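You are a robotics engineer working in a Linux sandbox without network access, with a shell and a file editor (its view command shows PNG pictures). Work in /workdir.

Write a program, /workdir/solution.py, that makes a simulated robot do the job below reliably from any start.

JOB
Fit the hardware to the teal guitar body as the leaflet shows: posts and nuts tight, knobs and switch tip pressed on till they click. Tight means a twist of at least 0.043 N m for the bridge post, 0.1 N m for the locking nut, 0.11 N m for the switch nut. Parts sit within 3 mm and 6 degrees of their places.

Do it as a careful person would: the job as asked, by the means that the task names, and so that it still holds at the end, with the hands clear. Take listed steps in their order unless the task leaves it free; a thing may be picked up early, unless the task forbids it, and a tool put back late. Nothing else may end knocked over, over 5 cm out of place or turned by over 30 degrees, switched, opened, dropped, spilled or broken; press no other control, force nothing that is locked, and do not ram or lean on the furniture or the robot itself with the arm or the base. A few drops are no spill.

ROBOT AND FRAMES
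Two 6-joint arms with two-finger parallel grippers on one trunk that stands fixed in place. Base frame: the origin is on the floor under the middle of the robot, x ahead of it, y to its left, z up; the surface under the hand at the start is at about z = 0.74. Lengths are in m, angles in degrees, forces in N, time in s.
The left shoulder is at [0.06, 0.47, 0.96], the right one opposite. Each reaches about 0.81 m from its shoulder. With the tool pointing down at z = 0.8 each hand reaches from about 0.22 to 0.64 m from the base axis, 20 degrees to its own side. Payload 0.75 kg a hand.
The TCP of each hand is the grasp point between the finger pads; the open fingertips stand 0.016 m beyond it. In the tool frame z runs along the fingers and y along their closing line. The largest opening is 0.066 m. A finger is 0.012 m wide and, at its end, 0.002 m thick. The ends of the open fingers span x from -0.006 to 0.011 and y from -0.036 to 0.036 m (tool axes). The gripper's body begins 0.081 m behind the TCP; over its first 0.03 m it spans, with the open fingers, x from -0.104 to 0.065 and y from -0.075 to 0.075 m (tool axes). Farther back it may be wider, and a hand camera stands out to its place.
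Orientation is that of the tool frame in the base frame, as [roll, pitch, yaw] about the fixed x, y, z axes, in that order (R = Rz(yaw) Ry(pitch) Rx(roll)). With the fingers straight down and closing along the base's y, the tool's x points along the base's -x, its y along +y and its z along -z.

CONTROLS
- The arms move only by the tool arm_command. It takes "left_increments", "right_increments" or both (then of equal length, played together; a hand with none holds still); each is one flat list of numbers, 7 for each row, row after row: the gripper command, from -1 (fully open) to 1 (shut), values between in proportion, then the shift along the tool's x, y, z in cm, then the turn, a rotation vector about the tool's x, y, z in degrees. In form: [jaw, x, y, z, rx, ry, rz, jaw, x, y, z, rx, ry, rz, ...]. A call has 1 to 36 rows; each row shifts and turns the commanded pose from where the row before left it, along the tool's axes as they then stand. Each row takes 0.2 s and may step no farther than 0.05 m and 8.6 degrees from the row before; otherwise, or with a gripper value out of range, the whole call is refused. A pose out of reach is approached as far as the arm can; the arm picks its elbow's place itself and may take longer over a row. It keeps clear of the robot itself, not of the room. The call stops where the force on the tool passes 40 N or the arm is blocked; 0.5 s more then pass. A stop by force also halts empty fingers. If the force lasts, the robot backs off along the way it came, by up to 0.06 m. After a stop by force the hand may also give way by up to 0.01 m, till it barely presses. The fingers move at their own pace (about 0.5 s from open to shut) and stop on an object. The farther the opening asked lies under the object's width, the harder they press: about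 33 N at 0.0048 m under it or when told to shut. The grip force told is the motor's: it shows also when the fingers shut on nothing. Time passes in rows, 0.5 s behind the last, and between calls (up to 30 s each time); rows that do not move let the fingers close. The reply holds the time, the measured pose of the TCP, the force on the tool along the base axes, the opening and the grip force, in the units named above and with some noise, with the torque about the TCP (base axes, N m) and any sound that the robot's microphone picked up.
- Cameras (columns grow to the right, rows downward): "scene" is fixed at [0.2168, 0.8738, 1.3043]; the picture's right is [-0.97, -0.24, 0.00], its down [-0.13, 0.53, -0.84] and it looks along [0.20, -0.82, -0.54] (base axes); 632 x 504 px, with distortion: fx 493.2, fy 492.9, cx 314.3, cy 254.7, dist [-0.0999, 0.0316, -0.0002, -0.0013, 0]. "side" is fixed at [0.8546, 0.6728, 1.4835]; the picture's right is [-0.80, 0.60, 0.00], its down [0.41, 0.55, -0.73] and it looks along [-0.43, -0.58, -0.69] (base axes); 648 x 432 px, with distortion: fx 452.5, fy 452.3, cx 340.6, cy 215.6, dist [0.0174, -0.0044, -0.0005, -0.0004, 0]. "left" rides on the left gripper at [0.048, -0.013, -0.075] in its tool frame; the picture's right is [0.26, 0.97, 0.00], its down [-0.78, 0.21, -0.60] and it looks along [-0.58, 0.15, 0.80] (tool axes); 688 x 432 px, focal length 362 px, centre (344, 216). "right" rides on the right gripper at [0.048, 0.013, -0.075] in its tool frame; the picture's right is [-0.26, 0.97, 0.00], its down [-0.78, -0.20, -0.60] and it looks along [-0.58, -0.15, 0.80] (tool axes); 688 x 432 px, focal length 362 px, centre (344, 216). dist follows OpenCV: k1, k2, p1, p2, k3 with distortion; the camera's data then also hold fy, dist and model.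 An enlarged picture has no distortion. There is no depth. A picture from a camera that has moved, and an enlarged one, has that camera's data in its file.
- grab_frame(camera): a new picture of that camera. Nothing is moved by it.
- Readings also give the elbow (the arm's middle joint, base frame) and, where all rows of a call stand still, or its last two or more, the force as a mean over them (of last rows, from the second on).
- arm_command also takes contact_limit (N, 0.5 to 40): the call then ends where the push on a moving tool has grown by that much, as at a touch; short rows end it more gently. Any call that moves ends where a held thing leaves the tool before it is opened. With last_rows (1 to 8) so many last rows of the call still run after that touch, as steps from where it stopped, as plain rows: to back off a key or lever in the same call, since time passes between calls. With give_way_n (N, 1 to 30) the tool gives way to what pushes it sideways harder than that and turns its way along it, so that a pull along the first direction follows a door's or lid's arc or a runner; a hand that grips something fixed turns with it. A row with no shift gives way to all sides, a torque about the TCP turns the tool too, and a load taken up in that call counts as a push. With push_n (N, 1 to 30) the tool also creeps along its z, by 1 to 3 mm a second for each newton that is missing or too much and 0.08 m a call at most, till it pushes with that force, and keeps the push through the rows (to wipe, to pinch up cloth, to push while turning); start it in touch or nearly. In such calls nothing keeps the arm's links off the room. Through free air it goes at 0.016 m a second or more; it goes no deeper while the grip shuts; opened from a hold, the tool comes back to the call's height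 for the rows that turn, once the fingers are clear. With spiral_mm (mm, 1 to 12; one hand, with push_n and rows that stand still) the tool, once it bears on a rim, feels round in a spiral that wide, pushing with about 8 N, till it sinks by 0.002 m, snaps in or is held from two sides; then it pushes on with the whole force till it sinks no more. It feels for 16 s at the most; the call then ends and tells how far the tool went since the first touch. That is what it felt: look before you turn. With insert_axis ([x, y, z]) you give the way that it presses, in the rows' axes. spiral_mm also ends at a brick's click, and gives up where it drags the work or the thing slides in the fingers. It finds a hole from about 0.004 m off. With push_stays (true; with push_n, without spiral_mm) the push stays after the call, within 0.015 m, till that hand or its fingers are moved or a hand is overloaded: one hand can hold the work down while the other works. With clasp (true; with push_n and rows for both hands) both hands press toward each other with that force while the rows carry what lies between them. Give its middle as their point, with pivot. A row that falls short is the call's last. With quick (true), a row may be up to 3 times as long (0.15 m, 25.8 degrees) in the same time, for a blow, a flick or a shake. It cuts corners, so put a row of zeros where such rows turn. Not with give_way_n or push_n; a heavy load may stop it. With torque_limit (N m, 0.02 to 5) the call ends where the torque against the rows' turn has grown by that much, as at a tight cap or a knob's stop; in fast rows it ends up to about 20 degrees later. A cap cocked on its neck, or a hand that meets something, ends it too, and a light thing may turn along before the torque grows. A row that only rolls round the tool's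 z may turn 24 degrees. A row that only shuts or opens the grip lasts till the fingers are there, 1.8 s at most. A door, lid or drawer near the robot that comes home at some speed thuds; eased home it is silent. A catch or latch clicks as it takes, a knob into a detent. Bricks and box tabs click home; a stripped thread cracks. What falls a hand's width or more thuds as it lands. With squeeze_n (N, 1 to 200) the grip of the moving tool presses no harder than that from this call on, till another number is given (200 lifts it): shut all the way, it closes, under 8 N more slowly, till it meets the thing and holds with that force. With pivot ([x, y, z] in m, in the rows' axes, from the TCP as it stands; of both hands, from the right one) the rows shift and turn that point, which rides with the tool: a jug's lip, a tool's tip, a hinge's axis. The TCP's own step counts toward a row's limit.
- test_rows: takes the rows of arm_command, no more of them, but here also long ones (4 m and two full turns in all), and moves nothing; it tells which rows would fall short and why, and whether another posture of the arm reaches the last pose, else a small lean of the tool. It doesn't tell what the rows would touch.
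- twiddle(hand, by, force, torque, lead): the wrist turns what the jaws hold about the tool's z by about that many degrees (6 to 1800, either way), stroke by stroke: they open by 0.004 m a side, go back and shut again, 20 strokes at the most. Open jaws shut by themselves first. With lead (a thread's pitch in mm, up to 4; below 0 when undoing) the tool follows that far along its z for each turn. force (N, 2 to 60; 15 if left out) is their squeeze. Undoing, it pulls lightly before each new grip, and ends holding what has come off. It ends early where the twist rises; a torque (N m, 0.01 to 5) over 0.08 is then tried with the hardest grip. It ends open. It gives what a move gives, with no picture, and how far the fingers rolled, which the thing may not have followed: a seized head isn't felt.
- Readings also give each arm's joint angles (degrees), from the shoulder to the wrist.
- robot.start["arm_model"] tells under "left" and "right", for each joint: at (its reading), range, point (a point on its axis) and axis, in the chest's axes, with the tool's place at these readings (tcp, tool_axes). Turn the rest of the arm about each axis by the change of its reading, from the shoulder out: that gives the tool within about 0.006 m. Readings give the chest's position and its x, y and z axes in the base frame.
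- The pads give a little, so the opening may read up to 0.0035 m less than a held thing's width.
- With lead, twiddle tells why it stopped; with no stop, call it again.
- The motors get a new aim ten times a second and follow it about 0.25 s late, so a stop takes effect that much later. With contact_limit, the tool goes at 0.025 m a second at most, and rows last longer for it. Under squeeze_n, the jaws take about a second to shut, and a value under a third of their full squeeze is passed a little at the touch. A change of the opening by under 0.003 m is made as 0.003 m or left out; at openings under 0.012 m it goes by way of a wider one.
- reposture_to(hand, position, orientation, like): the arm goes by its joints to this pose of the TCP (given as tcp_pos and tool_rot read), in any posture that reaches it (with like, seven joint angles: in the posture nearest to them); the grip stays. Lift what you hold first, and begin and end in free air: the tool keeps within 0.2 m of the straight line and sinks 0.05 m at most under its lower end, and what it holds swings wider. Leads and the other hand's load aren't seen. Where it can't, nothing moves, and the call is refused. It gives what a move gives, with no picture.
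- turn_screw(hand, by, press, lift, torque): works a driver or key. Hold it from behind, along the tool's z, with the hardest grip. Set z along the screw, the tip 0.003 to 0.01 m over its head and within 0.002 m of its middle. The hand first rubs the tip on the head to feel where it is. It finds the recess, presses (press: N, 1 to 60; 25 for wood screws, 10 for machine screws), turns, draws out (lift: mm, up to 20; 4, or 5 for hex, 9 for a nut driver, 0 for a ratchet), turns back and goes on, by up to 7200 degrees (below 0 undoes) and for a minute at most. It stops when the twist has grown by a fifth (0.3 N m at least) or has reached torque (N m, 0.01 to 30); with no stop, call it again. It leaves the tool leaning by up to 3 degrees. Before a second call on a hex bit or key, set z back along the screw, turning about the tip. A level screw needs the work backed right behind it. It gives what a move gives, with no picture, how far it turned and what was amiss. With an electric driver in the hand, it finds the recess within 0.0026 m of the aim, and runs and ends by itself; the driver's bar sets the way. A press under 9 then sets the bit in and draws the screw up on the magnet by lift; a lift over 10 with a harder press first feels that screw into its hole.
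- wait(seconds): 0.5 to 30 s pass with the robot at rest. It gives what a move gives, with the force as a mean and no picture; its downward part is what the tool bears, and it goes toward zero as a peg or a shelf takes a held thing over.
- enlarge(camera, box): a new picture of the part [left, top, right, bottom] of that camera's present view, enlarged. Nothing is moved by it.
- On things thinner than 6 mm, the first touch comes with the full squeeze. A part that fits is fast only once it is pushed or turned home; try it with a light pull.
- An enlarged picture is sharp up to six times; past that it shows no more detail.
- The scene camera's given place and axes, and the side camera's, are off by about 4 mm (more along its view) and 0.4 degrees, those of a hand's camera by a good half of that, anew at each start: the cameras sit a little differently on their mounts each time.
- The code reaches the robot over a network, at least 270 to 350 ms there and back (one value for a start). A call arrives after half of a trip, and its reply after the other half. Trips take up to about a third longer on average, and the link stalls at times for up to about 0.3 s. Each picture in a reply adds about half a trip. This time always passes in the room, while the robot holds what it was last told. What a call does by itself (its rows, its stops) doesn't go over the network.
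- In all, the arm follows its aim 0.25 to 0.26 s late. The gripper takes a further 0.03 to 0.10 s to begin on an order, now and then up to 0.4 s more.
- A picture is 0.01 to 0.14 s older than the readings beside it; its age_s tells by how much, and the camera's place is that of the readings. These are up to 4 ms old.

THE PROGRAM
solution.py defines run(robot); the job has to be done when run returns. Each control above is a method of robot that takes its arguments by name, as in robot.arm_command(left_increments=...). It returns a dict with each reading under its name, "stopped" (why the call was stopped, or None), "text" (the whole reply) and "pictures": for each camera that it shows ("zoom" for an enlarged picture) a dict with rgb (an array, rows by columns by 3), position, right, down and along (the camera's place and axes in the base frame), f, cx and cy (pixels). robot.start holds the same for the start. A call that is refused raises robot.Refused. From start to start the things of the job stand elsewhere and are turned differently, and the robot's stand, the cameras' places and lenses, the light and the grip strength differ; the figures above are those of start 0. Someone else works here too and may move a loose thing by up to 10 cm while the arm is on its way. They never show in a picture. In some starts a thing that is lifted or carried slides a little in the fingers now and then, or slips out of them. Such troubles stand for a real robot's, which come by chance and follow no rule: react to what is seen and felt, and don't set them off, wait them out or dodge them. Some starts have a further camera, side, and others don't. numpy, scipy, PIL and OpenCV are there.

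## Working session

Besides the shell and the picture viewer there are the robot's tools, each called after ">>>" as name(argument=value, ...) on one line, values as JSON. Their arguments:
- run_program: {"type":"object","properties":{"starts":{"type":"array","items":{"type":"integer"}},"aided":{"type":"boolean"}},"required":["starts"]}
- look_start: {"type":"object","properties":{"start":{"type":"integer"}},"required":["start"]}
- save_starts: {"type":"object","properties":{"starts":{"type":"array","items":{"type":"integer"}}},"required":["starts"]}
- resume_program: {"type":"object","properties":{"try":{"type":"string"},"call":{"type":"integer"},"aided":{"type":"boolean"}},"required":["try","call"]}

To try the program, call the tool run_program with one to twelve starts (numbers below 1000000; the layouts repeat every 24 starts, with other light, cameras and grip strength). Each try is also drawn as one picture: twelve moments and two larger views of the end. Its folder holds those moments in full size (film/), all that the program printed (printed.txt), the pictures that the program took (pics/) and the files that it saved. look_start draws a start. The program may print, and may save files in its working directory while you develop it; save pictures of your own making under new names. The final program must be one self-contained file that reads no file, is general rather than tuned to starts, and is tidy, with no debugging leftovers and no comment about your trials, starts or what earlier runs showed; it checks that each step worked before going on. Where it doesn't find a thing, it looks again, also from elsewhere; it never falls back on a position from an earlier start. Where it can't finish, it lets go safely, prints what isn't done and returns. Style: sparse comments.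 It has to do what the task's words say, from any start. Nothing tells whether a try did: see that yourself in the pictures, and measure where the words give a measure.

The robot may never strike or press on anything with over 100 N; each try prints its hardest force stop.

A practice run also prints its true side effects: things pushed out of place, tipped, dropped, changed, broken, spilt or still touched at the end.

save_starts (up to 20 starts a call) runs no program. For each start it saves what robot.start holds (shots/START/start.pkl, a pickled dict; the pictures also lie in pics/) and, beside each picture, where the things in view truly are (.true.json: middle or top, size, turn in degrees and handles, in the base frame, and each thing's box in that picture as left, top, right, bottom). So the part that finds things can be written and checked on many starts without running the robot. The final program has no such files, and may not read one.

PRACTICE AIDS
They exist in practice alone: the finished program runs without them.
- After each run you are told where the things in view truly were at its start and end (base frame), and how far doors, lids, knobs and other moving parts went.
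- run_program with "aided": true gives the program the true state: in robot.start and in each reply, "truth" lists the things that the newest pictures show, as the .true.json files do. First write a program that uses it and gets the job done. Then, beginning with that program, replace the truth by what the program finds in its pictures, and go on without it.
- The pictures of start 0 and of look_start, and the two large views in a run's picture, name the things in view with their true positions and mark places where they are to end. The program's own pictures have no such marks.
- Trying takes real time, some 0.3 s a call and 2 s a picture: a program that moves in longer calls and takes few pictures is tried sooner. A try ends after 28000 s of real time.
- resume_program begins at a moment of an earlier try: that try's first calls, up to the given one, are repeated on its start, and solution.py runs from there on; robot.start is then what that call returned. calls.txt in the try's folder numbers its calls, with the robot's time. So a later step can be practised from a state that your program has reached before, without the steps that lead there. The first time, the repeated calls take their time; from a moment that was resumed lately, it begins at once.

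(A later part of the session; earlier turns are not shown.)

```bash
cd /workdir; cat src/p8_plan.py src/pA_job.py
```

```text
# ---------------------------------------------------------------- parts and holds

SPIN = 15
PITCH = MM
LEANS = np.arange(-180, 180, 7.5)


def pad_margin(X):
    """How far points in the tool's frame lie inside the outline of the finger pads."""
    depth = PAD[2] - X[..., 2]
    return np.minimum(depth, np.minimum(X[..., 0] + 1.8 * MM + 0.355 * depth, 8.3 * MM + 0.19 * depth - X[..., 0]))


class Holds:
    """Poses of the hand on a part, each with the width between the fingers and a cost; slack eases the limits on their use."""

    def __init__(self, *groups, slack=0):
        hands, widths, costs = zip(*groups)
        self.hands = Pose(np.vstack([h.p for h in hands]), np.vstack([h.R for h in hands]))
        self.widths, self.costs = np.hstack(widths), np.hstack(costs)
        self.slack = np.broadcast_to(slack, self.costs.shape)


def holds_on(rim, band, yaws=(0,), along=(0,), skews=(0,), rolls=(0,), depths=(-2, -0.5, 0.8, 2, 3.2, 4.6, 6.5), floor=-99, extra=0.):
    """Groups of holds on a wall, given by its rim and a band of heights in mm; a number for the rim is a round part's diameter."""
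    low, high = np.array(band) * MM
    if np.ndim(rim):
        (rim, tangents), leans, acrosses, breadth = resample(rim * MM, 2 * MM), LEANS[abs(LEANS) < 50], (3.3,), 9
        normals = np.cross(tangents, UP)
    else:
        normals, leans, acrosses, breadth = np.array([(0, 1., 0), (0, -1, 0)]), LEANS, (0.5, 3.3, 6), 1
        rim = normals * rim / 2 * MM
    wall, normals = np.vstack([level(rim, z) for z in np.linspace(low, high, 7)]), np.tile(normals, (7, 1))
    lean, roll, across, depth = np.array(list(itertools.product(leans, rolls, acrosses, depths)), float).T
    for yaw, skew, x in itertools.product(yaws, skews, along):
        R = hand_axes(yaw + skew, lean, roll)
        hands = Pose(heading(yaw) * x * MM + UP * (low + high) / 2 - apply(R, np.c_[across * MM, 0 * lean, PAD[2] - depth * MM]), R)
        X, facing = (wall - hands.p[:, None]) @ R, R[:, :, 1] @ normals.T
        inside = [np.where(side * facing > 0.5, pad_margin(X), -1) for side in (1, -1)]
        right, left = (np.where(i > 0, side * X[..., 1], -1).max(1) for i, side in zip(inside, (1, -1)))
        hands, width = hands + R[:, :, 1] * (right - left)[:, None] / 2, right + left
        margin = np.minimum(inside[0].max(1), inside[1].max(1))
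        cover = np.clip(np.array(inside) / MM, 0, 1).sum((0, 2)) / (14 * breadth) * min((high - low) / (6 * MM), 1.5)
        cost = np.clip(1 - margin / (4 * MM), 0, 1) + 0.4 * np.clip(1 - cover, 0, 1) + abs(across - 3.3) / 25 + depth / 100
        cost += abs(x) / 60 + abs(skew) / 25 + abs(roll) / 12 + extra
        tips = (hands @ PAD)[:, 2] - abs(R[:, 2, 0]) * 5 * MM - abs(R[:, 2, 1]) * (width / 2 + 3 * MM)
        good = (margin > 1.4 * MM) & (width < WIDE - 5.5 * MM) & (tips > floor * MM)
        yield hands[good], width[good], cost[good]


class Kind:
    """A kind of part, held across its width by a band of its height, both in mm."""

    def __init__(self, name, shape, width, band, squeeze=30, rests=(0,), turns=2, reversible=False, along=(0,), others=()):
        self.name, self.shape, self.width, self.squeeze, self.rests, self.turns = name, shape, width * MM, squeeze, rests, turns
        self.round = isinstance(shape, Turned)
        self.spins = Pose(R=about(2, -rad(np.arange(0, 360, SPIN if self.round else 360 / turns))))
        self.sides = [Pose()] + [Pose(UP * shape.height, about(1, np.pi))] * reversible
        self.wall, self.others = (width if self.round else shape.curves[0], band, (0, 180) if turns == 1 else (0,), along), others
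        self.holds = Holds(*holds_on(*self.wall))

    def awkward_holds(self):
        """Slanting holds and holds on other walls, for a flat part that lies crosswise at the edge of reach."""
        depths = np.arange(-4, 9, 1.)
        slanting = holds_on(*self.wall, np.arange(-48, 49, 8), (-18, -12, -6, 0, 6, 12, 18), depths, -13)
        return Holds(*slanting, *[group for other in self.others for group in holds_on(depths=depths, **other)])


POSTS = Kind('bridge post', POST, 15.8, (8, 12), rests=(56, 90, 125))
SPACERS = Kind('spacer', SPACER, 14, (0, 8), 25, (0, 90), reversible=True)
NUTS = Kind('locking nut', NUT, 15.8, (0, 8.8), 40, (0, 90, 180))
KNOBS = Kind('knob', KNOB, 24.8, (0, 10.4), rests=(0, 90, 180))
TIPS = Kind('switch tip', TIP, 9.4, (0, 13), rests=(0, 90, 180))
WASHERS = Kind('switch washer', WASHER, 34, (0, 1.8), 12, reversible=True)
SWITCH_NUTS = Kind('switch nut', SWITCH_NUT, 19, (0, 6), 40, (0, 90), reversible=True)
TAILPIECES = Kind('tailpiece', TAILPIECE, 18, (0, 11), along=(-24, -12, 0, 12, 24),
                  others=[dict(rim=oblong(0, 0, 0, 58, 15, 2), band=(11, 15), yaws=(90,), skews=(-8, 0, 8), floor=11.2, extra=4)])
BRIDGES = Kind('bridge', BRIDGE, 13.7, (0, 9), along=(-20, -10, 0, 10, 20))
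PICKUPS = Kind('pickup', PICKUP, 38, (14, 25), along=(-12, 0, 12))
RINGS = Kind('pickup ring', RING, 46, (0, 8), along=(-24, -12, 0, 12, 24),
             others=[dict(rim=oblong(39.9, 0, 0, 9.2, 46, 0.5), band=(0, 8), yaws=(90, 270), along=(-3,), skews=(-9, 0, 9))])
GUARDS = Kind('finger guard', GUARD, 43, (0, 3), 20, turns=1, along=(-24, -12, 0, 12, 24))


class Part:
    """pose is where it lies, if known; grip is its pose in the tool's frame, and pinch its point between the pads."""

    def __init__(self, kind, pose=None):
        self.kind, self.pose, self.last, self.stopover = kind, pose, None, None
        self.grip, self.pinch, self.width, self.askew, self.across = None, None, kind.width, False, True
        self.fitted, self.just_seen, self.turned, self.moved = False, False, None, 0

    def middle(self, pose=None):
        return (pose or self.pose) @ (UP * self.kind.shape.height / 2)

    def lose(self):
        self.last, self.pose, self.turned = self.pose, None, None

    def hold(self):
        return Holds((self.grip.inv[None], self.width, 9), slack=4)


class Place:
    """Where a part goes, with marks of (shape, pose) to aim by.

    Above that, in mm, it meets its guide at entry, is free of it at clear, and has to be pressed or screwed from start."""

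    def __init__(self, pose, entry=0., marks=(), finish=None, start=0., twist=0., clear=0., cost=0.):
        self.pose, self.marks, self.finish, self.twist, self.cost = pose, marks, finish, twist, cost
        self.entry, self.start, self.clear = entry * MM, start * MM, max(entry, clear) * MM


def squared(kind, pose):
    """The same pose of a round part, spun so that its y axis is level."""
    if not kind.round:
        return pose
    return Pose(pose.p, about(2, rad(bearing(pose.axis))) @ about(1, rad(angle_between(pose.axis, UP))))


def stances(kind, pose):
    """All poses in which a part looks the same, in the order of a clockwise turn."""
    found = [squared(kind, pose @ side) @ kind.spins for side in kind.sides]
    return Pose(np.vstack([f[:].p for f in found]), np.vstack([f.R for f in found]))


def finger_gap(obstacles, heights, tools, opening, points=FINGERTIP):
    aside = tools.R[..., 1] * np.reshape(opening, (-1, 1)) / 2
    return np.minimum(*[obstacles.gap(heights, tools + side * aside, points * MM * (1, side, 1)) for side in (-1, 1)])


def rate(arm, obstacles, kind, pose, holds, drop=0.3 * MM):
    """For each stance of a part and each hold, a cost that is endless where it can't be done, and the joint angles.

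    The fingertips may keep the hand up by drop."""
    tools = stances(kind, pose)[:, None] @ holds.hands
    q, lean, slant = arm.solve(tools), angle_between(tools.axis, -UP), deg(np.arcsin(np.clip(abs(tools.R[..., 2, 1]), 0, 1)))
    room, cost, slack, drop = arm.room(q), np.full(lean.shape, np.inf), holds.slack, np.broadcast_to(drop, holds.costs.shape)
    able = np.min([room - 3, deg(q[..., 2]) - 32, 54 - lean, 32 - slant, 100 - deg(abs(q[..., 3]))], 0) > -slack
    for i in np.array_split(np.argwhere(able), 1 + able.sum() // 500) if able.any() else ():
        i = tuple(i.T)
        tips = np.minimum(*[finger_gap(obstacles, obstacles.close, tools[i], holds.widths[i[1]] + more) for more in (0, 5 * MM)])
        free = tips > -drop[i[1]]
        if not free.any():
            continue
        i, tips = tuple(k[free] for k in i), tips[free]
        opening = holds.widths[i[1]] + 5 * MM
        hand = np.minimum(obstacles.gap(obstacles.wide, tools[i], HAND), finger_gap(obstacles, obstacles.wide, tools[i], opening, FINGER[8:]))
        hand += slack[i[1]] / 2 * MM - np.minimum(tips, 0)
        snug = finger_gap(obstacles, obstacles.near, tools[i], opening + 2 * MM) < 0.5 * MM
        cost[i] = np.where(hand > 3 * MM, 0.4 * snug + np.clip(1 - tips / (2 * MM), 0, 2) ** 2 + 0.5 * np.clip(1 - hand / 0.012, 0, 1), np.inf)
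    strain = np.clip(1.25 - room / 12, 0, 1) + 2.5 * np.clip(1 - (deg(q[..., 2]) - 32) / 25, 0, 1) ** 2 + np.clip(1 - deg(q[..., 4]) / 35, 0, 1)
    return cost + 0.5 * strain + 0.4 * (lean / 50) ** 2 + slant / 60 + 0.03 * q[..., 5] ** 2, q


def arcs(cost, q):
    """How many degrees a held round part can be turned clockwise from each stance."""
    cost, q = cost.reshape(-1, 360 // SPIN, cost.shape[-1]), q.reshape(-1, 360 // SPIN, *q.shape[1:])
    link = np.isfinite(cost + np.roll(cost, -1, 1)) & (abs(q - np.roll(q, -1, 1)).max(-1) < rad(35))
    return SPIN * np.cumprod([np.roll(link, -k, 1) for k in range(20)], 0).sum(0).reshape(-1, cost.shape[-1])


def rate_place(arm, obstacles, kind, place, holds):
    """Like rate, with the cost of what has to be done at the place."""
    pose = place.pose + UP * (place.start if place.finish == 'screw' else 0.6 * MM)
    drop = (0.3 if place.finish else 2) + holds.slack * (0.3 if place.entry else 2)
    cost, q = rate(arm, obstacles, kind, pose, holds, drop * MM)
    lean = angle_between((stances(kind, place.pose)[:, None] @ holds.hands).axis, -UP)
    if place.finish == 'screw':
        arc = arcs(cost, q)
        cost = np.where(arc >= 75, 0.3 * cost + 100 / np.maximum(arc, 1), np.inf)
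    return cost + (lean / (33 if place.finish else 60)) ** 2 * (place.entry > 0) + place.cost


def free_spots(world, obstacles, shape, pose, spare):
    """Points of the bench and the body with flat room for a shape in this attitude."""
    chart = Chart(0, 4 * MM)
    outline = np.round(footprint(shape, Pose(R=pose.R) + pose.p * (1, 1, 0))[:, ::-1] / chart.cell).astype(np.int32) + 25
    room = cv2.dilate(cv2.fillConvexPoly(np.zeros((51, 51), np.uint8), outline, 1), disc(spare / chart.cell))
    high, low = cv2.dilate(obstacles.near[::4, ::4], room), cv2.erode(world.floor[::4, ::4], room)
    cells = np.argwhere((high - low < MM) & (low > world.table - MM))
    return np.c_[chart.point(cells)[:, :2], low[tuple(cells.T)]]


def stagings(world, obstacles, part, X, tilts, rng):
    """Places where a part can be set down to be taken anew: within easy reach near X, and between the arms."""
    kind, places = part.kind, []
    for tilt in tilts:
        ways = [(yaw, 0.024) for yaw in range(0, 360, 45)] if tilt else [(0, spare) for spare in (0.016, 0.01, 0.004)]
        for yaw, spare in ways if kind.round else [(yaw, 0.008) for yaw in np.arange(0, 360 / kind.turns, 22.5)]:
            pose = lying(kind.shape, tilt, yaw) if kind.round else Pose(R=about(2, rad(yaw)))
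            spots = free_spots(world, obstacles, kind.shape, pose, spare)
            far = np.array([norm((spots - arm.shoulder)[:, :2], axis=1) for arm in world.bot.arms])
            luck = 0.03 * norm(spots[:, :2] - rng.uniform((0.3, -0.3), (0.6, 0.3)), axis=1) / 0.1
            for badness in (abs(far.min(0) - 0.43) + 0.5 * norm(spots - X, axis=1), far.max(0)) if len(spots) else ():
                places.append(Place(pose + spots[(badness + luck).argmin()], cost=0.3 * bool(tilt) + 0.001 / spare))
    return places


def cheapest_way(world, part, here, seat, holds, first, rng):
    """For each arm and hold, at the cost first, the cheapest next place and the cost of all the way from there to the seat."""
    kind, obstacles = part.kind, world.obstacles(part)
    sockets = [Place(pose + UP * 2 * MM, 8, [(SOCKET, pose)]) for pose in (world.mat @ Pose(np.array(at) * MM) for at in SOCKETS)
               if kind is POSTS and all(p is part or p.pose is None or norm((p.middle() - pose.p)[:2]) > 0.02 for p in world.parts)]
    places, puts = [], []
    for hops, tilts in enumerate((None, [t for t in kind.rests if t < 60], [t for t in kind.rests if t == 90])):
        more = stagings(world, obstacles, part, here.p, tilts, rng) + sockets * (hops == 1) if hops else [seat]
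        places += more
        puts += [[rate_place(arm, obstacles, kind, place, holds).min(0) for arm in world.bot.arms] for place in more]
        values = np.r_[0, np.full(len(places) - 1, np.inf)]
        for _ in range(3):
            onward = (np.array(puts) + values[:, None, None]).min(0)
            values[1:] = 1 + (np.array(puts)[1:] + holds.costs + onward).min((1, 2), initial=np.inf)
        totals = np.array(puts) + values[:, None, None] + first
        if totals.min() < 2.2 + 2.3 * hops:
            break
    return np.array(places)[totals.argmin(0)], totals.min(0)


def plan_take(world, part, seat, rng, daring):
    """The best way to take a part up: an arm, the part's stance, the hand's pose on it and the width there."""
    kind, obstacles, arms = part.kind, world.obstacles(part), world.bot.arms
    for awkward in (False,) if kind.round else (False, True):
        holds = kind.awkward_holds() if awkward else kind.holds
        takes = np.array([rate(arm, obstacles, kind, part.pose, holds, MM)[0][:len(kind.spins.R)] for arm in arms])
        totals = takes.min(1) + holds.costs + daring * rng.random(len(holds.costs))
        places = np.full(totals.shape, seat)
        if not awkward and np.isfinite(totals).any():
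            places, totals = cheapest_way(world, part, part.pose, seat, holds, totals, rng)
        if np.isfinite(totals).any():
            a, g = np.unravel_index(totals.argmin(), totals.shape)
            part.stopover = None if places[a, g] is seat else places[a, g]
            return arms[a], stances(kind, part.pose)[takes[a, :, g].argmin()], holds.hands[g], holds.widths[g]


def plan_place(world, arm, seat, rng):
    """Where the held part is to go next."""
    part, usual = arm.held, arm.held.kind.holds
    if np.isfinite(rate_place(arm, world.obstacles(), part.kind, part.stopover or seat, part.hold())).any():
        return part.stopover or seat
    holds = Holds(*[(h.hands, h.widths, h.costs) for h in (part.hold(), usual)], slack=np.r_[part.hold().slack, usual.slack])
    first = np.where(np.outer([other is arm for other in world.bot.arms], np.arange(len(holds.costs)) == 0), 0, np.inf)
    places, totals = cheapest_way(world, part, arm.tool() @ part.grip, seat, holds, first, rng)
    if np.isfinite(totals).any():
        return places.flat[totals.argmin()]


# ---------------------------------------------------------------- the job

def seats(world):
    """Each kind with its place on the body, in the order of the leaflet."""
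    def at(place, z=0., yaw=0.):
        return world.body @ Pose((np.array(place) + (0, 0, z)) * MM, about(2, rad(yaw)))

    for place in BUSHINGS:
        yield POSTS, Place(at(place, -5), 8, [(BUSHING, at(place))], 'screw', 4.5, 0.043)
    for place in STUDS:
        yield SPACERS, Place(at(place), 25, [(STUD, at(place))])
    yield TAILPIECES, Place(at(np.mean(STUDS, 0), 8), 17, [(Above(STUD, 9), at(place)) for place in STUDS])
    for place in STUDS:
        yield NUTS, Place(at(place, 19), 6, [(Above(STUD, 20), at(place))], 'screw', 5, 0.1)
    yield BRIDGES, Place(at(np.mean(BUSHINGS, 0), 7), 10, [(Above(POST, 10), at(place, -5)) for place in BUSHINGS])
    for place in CAVITIES:
        yield PICKUPS, Place(at(place, -11), 11, [(CAVITY, at(place))])
    for pose in [part.pose for part in world.parts if part.kind is PICKUPS]:
        yield RINGS, Place(pose + UP * 11 * MM, 15, [(PICKUP, pose)])
    yield GUARDS, Place(at(np.mean(GUARD_PINS, 0), 8, -90), 7.2, [(GUARD_PIN, at(place)) for place in GUARD_PINS])
    for place in SWITCHES:
        yield WASHERS, Place(at(place), 7, [(SWITCH, at(place))], clear=21)
        yield SWITCH_NUTS, Place(at(place, 1.8), 6, [(Above(SWITCH, 3), at(place))], 'screw', 5.6, 0.11, clear=19.2)
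    for place in POTS:
        yield KNOBS, Place(at(place, 3), 10, [(POT, at(place))], 'press', 3)
    for place in SWITCHES:
        yield TIPS, Place(at(place, 13), 8, [(Group((SWITCH, (0, 0, 0)), (SWITCH_NUT, (0, 0, 1.8))), at(place))], 'press', 5.8)


def sits(part, pose):
    """Whether a part lies in this pose."""
    poses = stances(part.kind, pose)
    turns = deg(norm(rotvec(poses.R @ part.pose.R.T), axis=1))
    tilts = angle_between(poses.axis, part.pose.axis) if part.kind.round else turns
    return ((tilts < 4) & (norm(poses.p - part.pose.p, axis=1) < 2 * MM)).any()


def set_down(world, arm, place, is_seat, rng):
    """Puts the held part on a place, presses it home or starts it on its thread, lets go and looks at it."""
    part, clicks = arm.held, world.bot.clicks
    pose = place.pose + put(world, arm, place, rng)
    if place.finish == 'screw':
        part.turned = start_thread(world, arm, pose.p)
    if place.finish == 'press':
        part.fitted = press(arm, place, clicks)
    if place.finish and not part.fitted and part.turned is None:
        lift_off(arm, place)
        raise Trouble('the %s did not catch' % part.kind.name)
    let_go(arm, world.obstacles())
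    poses = stances(part.kind, pose + UP * place.start * (place.finish == 'screw'))
    part.pose = poses[norm(rotvec(poses.R @ part.pose.R.T), axis=1).argmin()]
    back_off(arm, part)
    if place.finish == 'screw':
        part.pose = pose + UP * place.start
    elif shows_at(arm, part):
        part.fitted |= is_seat and sits(part, pose)
    elif not part.fitted:
        part.lose()


def advance(world, kind, seat, rng, daring):
    """Takes one step toward having a part of this kind on its seat; returns whether one is there."""
    parts = [part for part in world.parts if part.kind is kind and not part.fitted]
    for arm in world.bot.arms:
        if arm.held:
            part, place = arm.held, plan_place(world, arm, seat, rng)
            if place is None:
                lay_down(world, arm)
            else:
                set_down(world, arm, place, place is seat, rng)
            return part.fitted
    for part in sorted(parts, key=lambda part: (part.turned is None, part.moved == 0, part.pose is None)):
        if part.pose is None:
            search(world, part)
        if part.turned is not None:
            screw(world, part, seat)
        elif not seat.finish and sits(part, seat.pose):
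            part.fitted = True
        else:
            take = plan_take(world, part, seat, rng, daring)
            if take is None:
                continue
            part.moved += 1
            pick(world, part, *take)
        return part.fitted
    for part in parts:
        part.lose()
    raise Trouble('there is no way to take the %s' % kind.name)


def fit_part(world, step, rng):
    """Does a step of the leaflet, by as many moves as it takes."""
    failures = 0
    for _ in range(45):
        kind, seat = next(itertools.islice(seats(world), step, None))
        try:
            if advance(world, kind, seat, rng, 0.1 * failures):
                return
        except Trouble as trouble:
            failures += 1
            print('%s; trying again' % trouble)
            recover(world)
            if failures > 11:
                break
    raise Trouble('the %s is not fitted' % kind.name)


def recover(world):
    """Takes stock of the hands and lifts them clear."""
    for arm in world.bot.arms:
        if abs(arm.q - PARK).max() > 0.1:
            arm.reset()
            if arm.held:
                arm.held.stopover = None
            if arm.held and not holding(arm, arm.held):
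                arm.held.last, arm.held = arm.tool() @ arm.held.grip, None
            if not arm.held and arm.jaw == 1:
                arm.grip(min(arm.opening + 8 * MM, WIDE))
            arm.move(arm.reach(arm.tool() + np.outer(np.arange(1, 9), UP * 4 * MM)))


def withdraw(world):
    """Lays down what is still held and takes both hands clear."""
    for arm in world.bot.arms * 2:
        try:
            if arm.held:
                lay_down(world, arm)
            if abs(arm.q - PARK).max() > 0.1:
                travel(arm, PARK, world.obstacles())
        except Trouble:
            recover(world)


def run(robot):
    bot, rng, world = Bot(robot), np.random.default_rng(0), None
    for _ in range(2):
        try:
            world = world or survey(bot)
        except Trouble as trouble:
            print(trouble)
    if world is None:
        print('Not done: nothing is fitted.')
        return
    try:
        for step in range(len(world.parts)):
            fit_part(world, step, rng)
        print('All parts are fitted.')
    except Trouble as trouble:
        print('Not done: %s. Left over: %s.' % (trouble, ', '.join(part.kind.name for part in world.parts if not part.fitted)))
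    withdraw(world)
```

```bash
cd /workdir; cat src/p9_skills.py
```

```text
# ---------------------------------------------------------------- taking up

def descent(tool):
    """Straight down, but along the fingers' faces."""
    return unit(tool.R[:, 1] * tool.R[2, 1] - UP)


def lowest_fingertip(tool, opening):
    return min((tool @ corners)[:, 2].min() for corners in both_fingers(blade(0), opening))


def clearance(part, tool):
    """How far the hand has to back off to have its fingertips above a part."""
    return max((part.pose @ part.kind.shape.corners)[:, 2].max() - lowest_fingertip(tool, part.width), 0) + 2 * MM


def roomy_opening(obstacles, width, tools):
    """The widest opening that the fingers have room for in all these poses, with a margin."""
    snug = min(finger_gap(obstacles, obstacles.close, tools, width).min() - 0.3 * MM, 0.5 * MM)
    for gap in (7 * MM, 5.5 * MM, 4 * MM):
        if finger_gap(obstacles, obstacles.near, tools, width + 2 * gap).min() > snug:
            return min(width + 2 * gap, WIDE)
    return width + 5.5 * MM


def home(arm, point, goal, way, gate, tolerance, beyond=1.):
    """Brings a point of the tool along way to goal or so far beyond, having it on line by the time that it is gate short of it."""
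    for step in range(16):
        miss = goal - arm.tool() @ point
        left, aside = miss @ way, miss - way * (miss @ way)
        slack = max(1, step / 5)
        lined_up = norm(aside) < tolerance * slack or gate > 0 and left < gate - 2.5 * MM
        if -beyond < left < 0.7 * MM * slack and lined_up:
            return
        ahead = min(left, left / 2 + 2 * MM, 7 * MM) if lined_up else min(left - gate, (left - gate) / 2 + 1.5 * MM, 7 * MM)
        arm.nudge(point, aside + way * ahead, way, give=1.5 * MM / slack ** 2)
        if arm.strain() @ way > 2.5 * MM and -beyond < (goal - arm.tool() @ point) @ way < 2 * MM:
            return
        if arm.strain() @ way > 6 * MM:
            require(arm.force @ way > -4, 'something is in the way')
            arm.reset()
    raise Trouble('the hand did not get there')


def set_yaw(arm, pose, tolerance):
    line(arm, pose)
    for _ in range(3):
        if abs(rotvec(pose.R @ arm.tool().R.T)[2]) > rad(tolerance):
            line(arm, pose)


def spot(arm, part, reach=0.008):
    """Looks for a part where it should lie; gives its pose and the match."""
    shape, found = part.kind.shape, []
    picture = arm.look(part.middle(), shape.radius + 0.012)
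    for model in [shape] + ([] if part.kind.round else [Drawn(shape.curves[0])]):
        for pose in (part.pose, slide(picture, model, part.pose, reach, max(0.45 * MM, shape.radius / 70))[1]):
            pose, match, _ = fit([picture], model, pose, level_freedom(4 * MM, 0.3 * MM, 6), (1, 0.7, 0.5, 0.3, 0.2), pivot=part.middle(pose))
            found.append((pose, match - 0.15 * (model is not shape) - 10 * norm(pose.p - part.pose.p)))
    return max(found, key=lambda f: f[1])


def holding(arm, part):
    return min(part.width, part.kind.width) - 5 * MM < arm.opening < part.width + 3 * MM


def centred(part, grip, share=1., slip=0.):
    """A part's pose in the tool's frame once the fingers have centred it and by that share squared it up, after a slip along its length."""
    y, k = np.array([0, 1., 0]), abs(grip.R[1, :2]).argmax()
    if part.kind.round:
        pinch, facing = part.middle(grip), unit(y - grip.axis * grip.axis[1])
    else:
        pinch, facing = part.pinch + (slip, 0, 0), grip.R[:, k] * np.sign(grip.R[1, k])
        if part.across:
            rim = resample(part.kind.shape.curves[0] * MM, MM)[0]
            walls = rim[np.argsort(abs(rim[:, 0] - pinch[0]))[:12], 1]
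            pinch[1] += share * ((walls.max() + walls.min()) / 2 - pinch[1])
            facing = grip.R[:, 1] * np.sign(grip.R[1, 1])
        grip += grip.R[:, 0] * -slip
        pinch = grip @ pinch
    swing = np.cross(facing, y)
    return grip.turned(turn(share * unit(swing) * np.arcsin(min(norm(swing), 1))), pinch) + -y * pinch[1]


def check_load(arm):
    """Measures how the part sits between the fingers."""
    part, shape = arm.held, arm.held.kind.shape
    require(holding(arm, part), 'the %s is not in the hand' % part.kind.name)
    picture = arm.look(part.middle(arm.tool() @ part.grip), shape.radius + 0.008, at_load=True)
    (x, y, z), pivot, loose = picture.tool.R.T, picture.tool @ (PAD - UP * 3 * MM), 5 if part.askew else 1
    ways = freedom(('shift', x, 2 * MM), ('shift', y, 0.3 * MM * loose), ('shift', z, 1.5 * MM),
                   ('turn', x, 0.8 * loose), ('turn', y, 4), ('turn', z, 0.4 * loose))
    found = []

    def consider(pose, doubt):
        pose, match, _ = fit([picture], shape, pose, ways, (2, 1.4) * part.askew + (1, 0.7, 0.5, 0.3, 0.2), pivot=pivot)
        found.append((pose, match - doubt))
        found.sort(key=lambda f: -f[1])

    for share in (0, 0.35, 0.7, 1) if part.askew else (1,):
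        consider(picture.tool @ centred(part, part.grip, share), 0)
    for swing, slip in itertools.product((0, -12, 12, -25, 25, -45, 45), (0,) if part.kind.round else (0, -0.016, 0.016, -0.03, 0.03)):
        if found[0][1] < (0.45 if slip else 0.55):
            pose = (picture.tool @ centred(part, part.grip, 1, slip)).turned(turn(y * rad(swing)), pivot)
            moved, ray = slide(picture, shape, pose, 0.008)[1].p - pose.p, unit(pose.p - picture.pose.p)
            consider(pose + (moved - y * (moved @ y) - ray * (moved @ ray)), abs(swing) / 400 + abs(slip) + 0.03)
    pose = found[0][0]
    for slip in () if part.kind.round else np.array([-10, -6.5, -3, 3, 6.5, 10]) * MM:
        consider(pose + pose.R[:, 0] * slip, 0.02 + 3 * abs(slip))
    pose, match = found[0]
    part.grip = picture.tool.inv @ pose if match > 0.33 else centred(part, part.grip)
    part.pinch = part.grip.inv @ (PAD - UP * 3 * MM)
    return match


def pick(world, part, arm, stance, hand, width):
    part.pose, part.width, part.pinch = stance, width, hand @ PAD
    part.askew, part.across = bool(part.kind is GUARDS or abs(hand.R[:2, 1]).max() < 0.999), abs(hand.R[1, 1]) > 0.4
    goal = stance @ hand
    way, gate, obstacles = descent(goal), clearance(part, goal), world.obstacles(part)
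    approach(arm, goal + way * -(gate + 0.02), world.obstacles(), roomy_opening(obstacles, width, goal[None]))
    pose, match = spot(arm, part)
    if match > 0.33 and norm(part.middle(pose) - part.middle()) < 5 * MM:
        part.pose, goal = pose, pose @ hand
    elif not part.just_seen:
        part.lose()
        raise Trouble('the %s is not where it was' % part.kind.name)
    part.just_seen = False
    try:
        set_yaw(arm, goal + way * -(gate + 6 * MM), 3)
        gaps = [finger_gap(o, o.close, goal[None], opening)[0] for o, opening in ((obstacles, width), (world.obstacles(), width + 6 * MM))]
        shallow, flush = gate < 5.5 * MM, min(gaps) < 1.2 * MM
        home(arm, PAD, goal @ PAD + way * MM * (shallow and not flush), way, gate, 1.2 * MM, 1.6 * MM)
        if shallow and flush:
            bear(arm, PAD, goal.R, 2)
        arm.grip(0., squeeze_n=part.kind.squeeze)
        require(holding(arm, part), 'the fingers missed the %s' % part.kind.name)
        arm.held, part.grip = part, centred(part, arm.tool().inv @ part.pose, not part.askew)
        part.width = arm.opening + MM if part.askew and not part.kind.round else width
    finally:
        part.lose()
    line(arm, arm.tool() + UP * 0.03, 0)
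    check_load(arm)


# ---------------------------------------------------------------- setting down

def let_go(arm, obstacles):
    if norm(arm.strain()) > 2 * MM:
        arm.relax()
    part, tool = arm.held, arm.tool()
    arm.grip(roomy_opening(obstacles, part.width, tool[None]))
    arm.held, part.pose = None, tool @ part.grip


def back_off(arm, part):
    tool = arm.tool()
    line(arm, tool + descent(tool) * -(clearance(part, tool) + 0.018), 0, 4 * MM)


def aim_by(world, arm, place, goal):
    """Goes to where the place's marks show past the load; gives by how much they stand off where they were thought to be."""
    obstacles = world.obstacles()
    X = np.vstack([(pose @ shape.edges(UP, 2 * MM)[0])[::2] for shape, pose in place.marks] or [place.pose.p])
    steps = np.arange(-60, 61, 10) * MM
    shifts = np.array(list(itertools.product(steps, steps, place.clear + np.array([12, 22, 35, 55]) * MM)))
    shifts = shifts[arm.room(arm.solve(goal + shifts)) > 2]
    require(len(shifts), 'the place is out of reach')
    poses = Pose(goal.p + shifts, np.tile(goal.R, (len(shifts), 1, 1)))
    shown = in_view(arm, poses, X, 2 * MM).mean(1) * bool(place.marks)
    cramped = np.clip(0.008 - obstacles.hand_gap(poses, arm.opening, arm.load()), 0, 1)
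    approach(arm, poses[(norm(shifts, axis=1) + 20 * cramped - 0.15 * np.minimum(shown, 0.9)).argmin()], obstacles)
    offsets = []
    for shape, pose in place.marks:
        points = pose @ shape.edges(UP, MM)[0]
        picture = arm.look(points.mean(0), norm(points - points.mean(0), axis=1).max() + 0.008)
        fits = [fit([picture], shape, start, level_freedom(3 * MM, 0.2 * MM)) for start in (pose, slide(picture, shape, pose, 3 * MM)[1])]
        found, match, shown = max(fits, key=lambda f: f[1] - 30 * norm(f[0].p - pose.p))
        if match > 0.45 and match * shown > 0.16 and norm(found.p - pose.p) < 3.5 * MM:
            offsets.append((found.p - pose.p) * (1, 1, 0))
    offset = np.mean(offsets or [np.zeros(3)], 0)
    if place.marks and not world.body_checked and (not offsets or norm(offset) > 2.8 * MM):
        follow_body(world, arm)
        raise Trouble('the place does not show where it should be')
    return offset


def sink(arm, point, goal, guided=0.):
    """Lowers a point of the tool toward goal till it meets something; from the height guided above goal on it follows its guide."""
    for step in range(20):
        miss, load = goal - arm.tool() @ point, -arm.strain()[2]
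        if miss[2] > -0.4 * MM or load > MM * (1 if arm.force[2] > 5 else 2):
            break
        down = min(-miss[2] + 0.3 * MM, 2.5 * MM if step < 2 or load > MM else 5 * MM)
        arm.nudge(point, miss * (1, 1, 0) * (load < MM and -miss[2] > guided) - UP * down, -UP, 0)


def bear(arm, point, R, force):
    """Pushes straight down with a point of the tool, giving way to the sides and keeping the tool's axes at R."""
    pose = Pose(arm.tool() @ point - R @ point - UP * MM * np.sign(force), R)
    require(not arm.move([arm.reach(pose)], push=force)['stopped'], 'the hand was stopped')


def settle(arm, point, goal, R):
    """Lets the load find its way down a guide under a light push; returns how far above goal it stays."""
    miss, idle = arm.tool() @ point - goal, 0
    while miss[2] > 0.8 * MM and norm(miss[:2]) < 4 * MM and idle < 2:
        bear(arm, point, R, 2 + 2.5 * idle)
        before, miss = miss, arm.tool() @ point - goal
        idle = idle + 1 if before[2] - miss[2] < 0.6 * MM else 0
    return miss[2]


def stir(arm, point, goal):
    """Circles the hand about the wrist while its load bears on a rim; returns whether the load then dropped."""
    rest, start, wrist = arm.aim, arm.tool() @ point, arm.skeleton(arm.aim)[1]
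    aim, centre, here = arm.forward(rest), np.zeros(3), start
    lever = aim @ point - wrist
    for half in range(8):
        angles = 180 * half + np.arange(30, 181, 30.)
        shifts = centre + heading(angles) * (2 + angles[:, None] / 200) * MM
        poses = aim.turned(turn(np.cross(lever, shifts) / (lever @ lever) + np.outer(np.sin(rad(0.7 * angles)), UP * rad(1))), wrist)
        require(not arm.play(arm.inverse(poses + (aim @ point + shifts - poses @ point)))['stopped'], 'the hand was stopped')
        before, here = here, arm.tool() @ point
        centre += (goal - (before + here) / 2) * (0.7, 0.7, 0)
        if here[2] < start[2] - 1.3 * MM or norm((here - goal)[:2]) > 3 * MM:
            break
    arm.play([arm.inverse(aim + (here - start) * (1, 1, 0))] * 2)
    return (arm.tool() @ point)[2] < start[2] - MM


def put(world, arm, place, rng):
    """Sets the held part on its place, or on its guide as far as it slides; the fingers stay shut."""
    part, kind, obstacles = arm.held, arm.held.kind, world.obstacles()
    cost = rate_place(arm, obstacles, kind, place, part.hold())[:, 0]
    require(np.isfinite(cost.min()), 'the %s cannot be set down as it is held' % kind.name)
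    stance, grip = stances(kind, place.pose)[cost.argmin()], part.grip
    for attempt in range(4):
        offset = aim_by(world, arm, place, stance @ part.grip.inv)
        check_load(arm)
        require(norm(part.middle(part.grip) - part.middle(grip)) < 3 * MM and angle_between(part.grip.axis, grip.axis) < 7,
                'the %s has shifted in the fingers' % kind.name)
        goal = (stance + offset + heading(rng.uniform(0, 360)) * attempt * 0.3 * MM) @ part.grip.inv
        point = goal.inv @ (place.pose.p + (goal @ part.grip).p - stance.p)
        fingers = max(-finger_gap(obstacles, obstacles.close, goal[None], part.width)[0], 0)
        goal += UP * fingers * (not place.entry)
        bottom = goal @ point
        set_yaw(arm, goal + UP * (place.clear + 9 * MM), 3 if kind.round or not place.entry else 0.6)
        if place.clear > place.entry:
            home(arm, point, bottom + UP * (place.clear + 2 * MM), -UP, 0, 1.5 * MM)
        home(arm, point, bottom + UP * (place.entry + 1.5 * MM), -UP, 0, 0.55 * MM if place.entry else 2 * MM)
        world.body_checked = False
        if not place.entry:
            sink(arm, point, bottom - UP * MM)
            return offset
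        low = place.start - 1.5 * MM if place.finish else fingers
        sink(arm, point, bottom + UP * low, place.entry - low - 2 * MM)
        left = settle(arm, point, bottom + UP * low, goal.R)
        for _ in range(2):
            if left > 2.5 * MM and place.finish != 'screw' and stir(arm, point, bottom):
                left = settle(arm, point, bottom + UP * low, goal.R)
            else:
                break
        if left < (3.7 if place.finish == 'screw' else 2.5) * MM and norm((arm.tool() @ point - bottom)[:2]) < 3.5 * MM:
            return offset
        lift_off(arm, place)
    raise Trouble('the %s does not go onto its place' % kind.name)


def lift_off(arm, place):
    """Draws the held part straight up off its guide."""
    arm.relax()
    lowest = (arm.tool() @ arm.load()[0])[:, 2].min()
    line(arm, arm.tool() + UP * max(place.pose.p[2] + place.clear + 0.012 - lowest, 5 * MM), 0, 4 * MM)


def lay_down(world, arm):
    """Lays the held part down just as it is held, on the nearest free spot."""
    part, obstacles, tool = arm.held, world.obstacles(), arm.tool()
    pose = tool @ part.grip
    lowest = min((tool @ arm.load()[0])[:, 2].min(), lowest_fingertip(tool, part.width + 8 * MM))
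    shifts = free_spots(world, obstacles, part.kind.shape, Pose(R=pose.R), 0.016) - (*pose.p[:2], lowest - MM)
    tools = Pose(tool.p + shifts, np.tile(tool.R, (len(shifts), 1, 1)))
    badness = norm(shifts, axis=1) + (arm.room(arm.solve(tools)) < 8) + (obstacles.gap(obstacles.wide, tools, HAND) < 5 * MM)
    goal = tools[badness.argmin()]
    approach(arm, goal + UP * 0.02, obstacles)
    sink(arm, PAD, goal @ PAD)
    let_go(arm, obstacles)
    back_off(arm, part)
    part.lose()


# ---------------------------------------------------------------- pressing and screwing

def press(arm, seat, clicks):
    """Pushes the held part down till more than so many clicks have been heard; returns whether they have."""
    point, R = arm.held.grip.p, arm.tool().R
    for force in np.arange(6, 27, 2.5):
        if arm.bot.clicks == clicks and (arm.tool() @ point)[2] > seat.pose.p[2] - 3 * MM:
            bear(arm, point, R, force)
    arm.relax()
    return arm.bot.clicks > clicks


def revolve(arm, tool, axis, angles, rise=0., push=0.):
    """Swings the hand through the pose tool turned clockwise by each angle round the upright through the point axis."""
    poses = tool.turned(about(2, -rad(angles)), axis) + np.outer(rise - PITCH * angles / 360, UP)
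    require(not arm.move(arm.solve(poses), push=push)['stopped'], 'the hand was stopped')


def start_thread(world, arm, axis):
    """Turns the held part under a push; if the thread then holds it against a pull, returns the angle."""
    obstacles, qs = world.obstacles(), arm.solve(arm.tool().turned(about(2, -rad(np.arange(5, 300, 5))), axis))
    gaps = finger_gap(obstacles, obstacles.close, arm.tool(qs), arm.held.width)
    arc = 5 * np.cumprod((arm.room(qs) > 1) & (gaps > -MM)).sum()
    revolve(arm, arm.tool(), axis, np.arange(0, arc + 1, 7.5), -0.5 * MM, 3)
    before = arm.tool()
    bear(arm, PAD, before.R, -3)
    caught = arm.tool().p[2] - before.p[2] < 2.2 * MM
    arm.relax()
    return arc if caught else None


def best_stroke(world, part, pose):
    """The arm, the hand's pose relative to the part's place and the angle for the longest sound stroke."""
    obstacles, kind, holds, found = world.obstacles(part), part.kind, part.kind.holds, []
    for arm in world.bot.arms:
        cost, q = rate(arm, obstacles, kind, pose, holds)
        cost, arc = cost[:360 // SPIN], arcs(cost, q)[:360 // SPIN]
        lean = angle_between(holds.hands.axis, -UP)
        badness = np.where(arc > 0, 250 / np.maximum(arc, 1) + holds.costs + 0.3 * cost + (lean / 40) ** 2, np.inf)
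        spin, g = np.unravel_index(badness.argmin(), badness.shape)
        found.append((badness[spin, g], arm, (squared(kind, pose) @ kind.spins[spin] @ holds.hands[g]) + -pose.p, arc[spin, g]))
    badness, *stroke = min(found, key=lambda f: f[0])
    require(np.isfinite(badness), 'the %s cannot be turned' % kind.name)
    return stroke


def screw(world, part, seat):
    """Turns a part down its thread, stroke by stroke, till the twist has again and again stood well over what is asked."""
    axis, due = np.r_[part.pose.p[:2], seat.pose.p[2]], 360 * seat.start / PITCH
    arm, hand, arc = best_stroke(world, part, Pose(axis))
    opening = roomy_opening(world.obstacles(part), part.width, (hand + axis).turned(about(2, -rad(np.arange(0, arc, 7.5))), axis) + UP * 4 * MM)
    way, gate = descent(hand), clearance(part, hand + part.pose.p)
    approach(arm, hand + (part.pose.p - way * (gate + 0.015)), world.obstacles(), opening)
    idle, peaks, misses = [0.06], 0, 0
    while True:
        part.pose = Pose(axis + UP * max(seat.start - PITCH * part.turned / 360, 0))
        home(arm, PAD, hand @ PAD + part.pose.p, way, gate, 1.3 * MM, 1.3 * MM)
        arm.grip(0., squeeze_n=part.kind.squeeze)
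        tool, done, gate = arm.tool(), 0, 0
        core = tool.inv @ part.middle()
        while done < arc and peaks < 3 and holding(arm, part) and norm((arm.tool() @ core - axis)[:2]) < 4.5 * MM:
            piece = min(arc - done, 100, max(20, due - 220 - part.turned))
            revolve(arm, tool, axis, done + np.linspace(0, piece, 2 + int(piece / 8))[1:])
            done, part.turned = done + piece, part.turned + piece
            if part.turned < due - 200:
                idle.append(arm.torque[2])
            else:
                peaks += holding(arm, part) and arm.torque[2] > max(np.median(idle), 0.05) + max(0.8 * seat.twist, 0.07)
        arm.grip(opening)
        misses = 0 if done else misses + 1
        if peaks >= 3 or misses > 2 or part.turned > due + 3 * 360:
            break
        revolve(arm, hand + part.pose.p, axis, np.r_[done, np.arange(done, 0, -7.5), 0], 4 * MM)
    back_off(arm, part)
    part.pose = Pose(axis)
    if misses > 2 or not shows_at(arm, part):
        part.lose()
    require(peaks >= 3, 'the %s does not get tight' % part.kind.name)
    part.fitted = True


def shows_at(arm, part):
    """Whether a part shows in the pose that it should have; takes the pose that it shows in."""
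    pose, match = spot(arm, part, 0.005)
    if match > 0.36:
        part.pose = pose
    return match > 0.36
```

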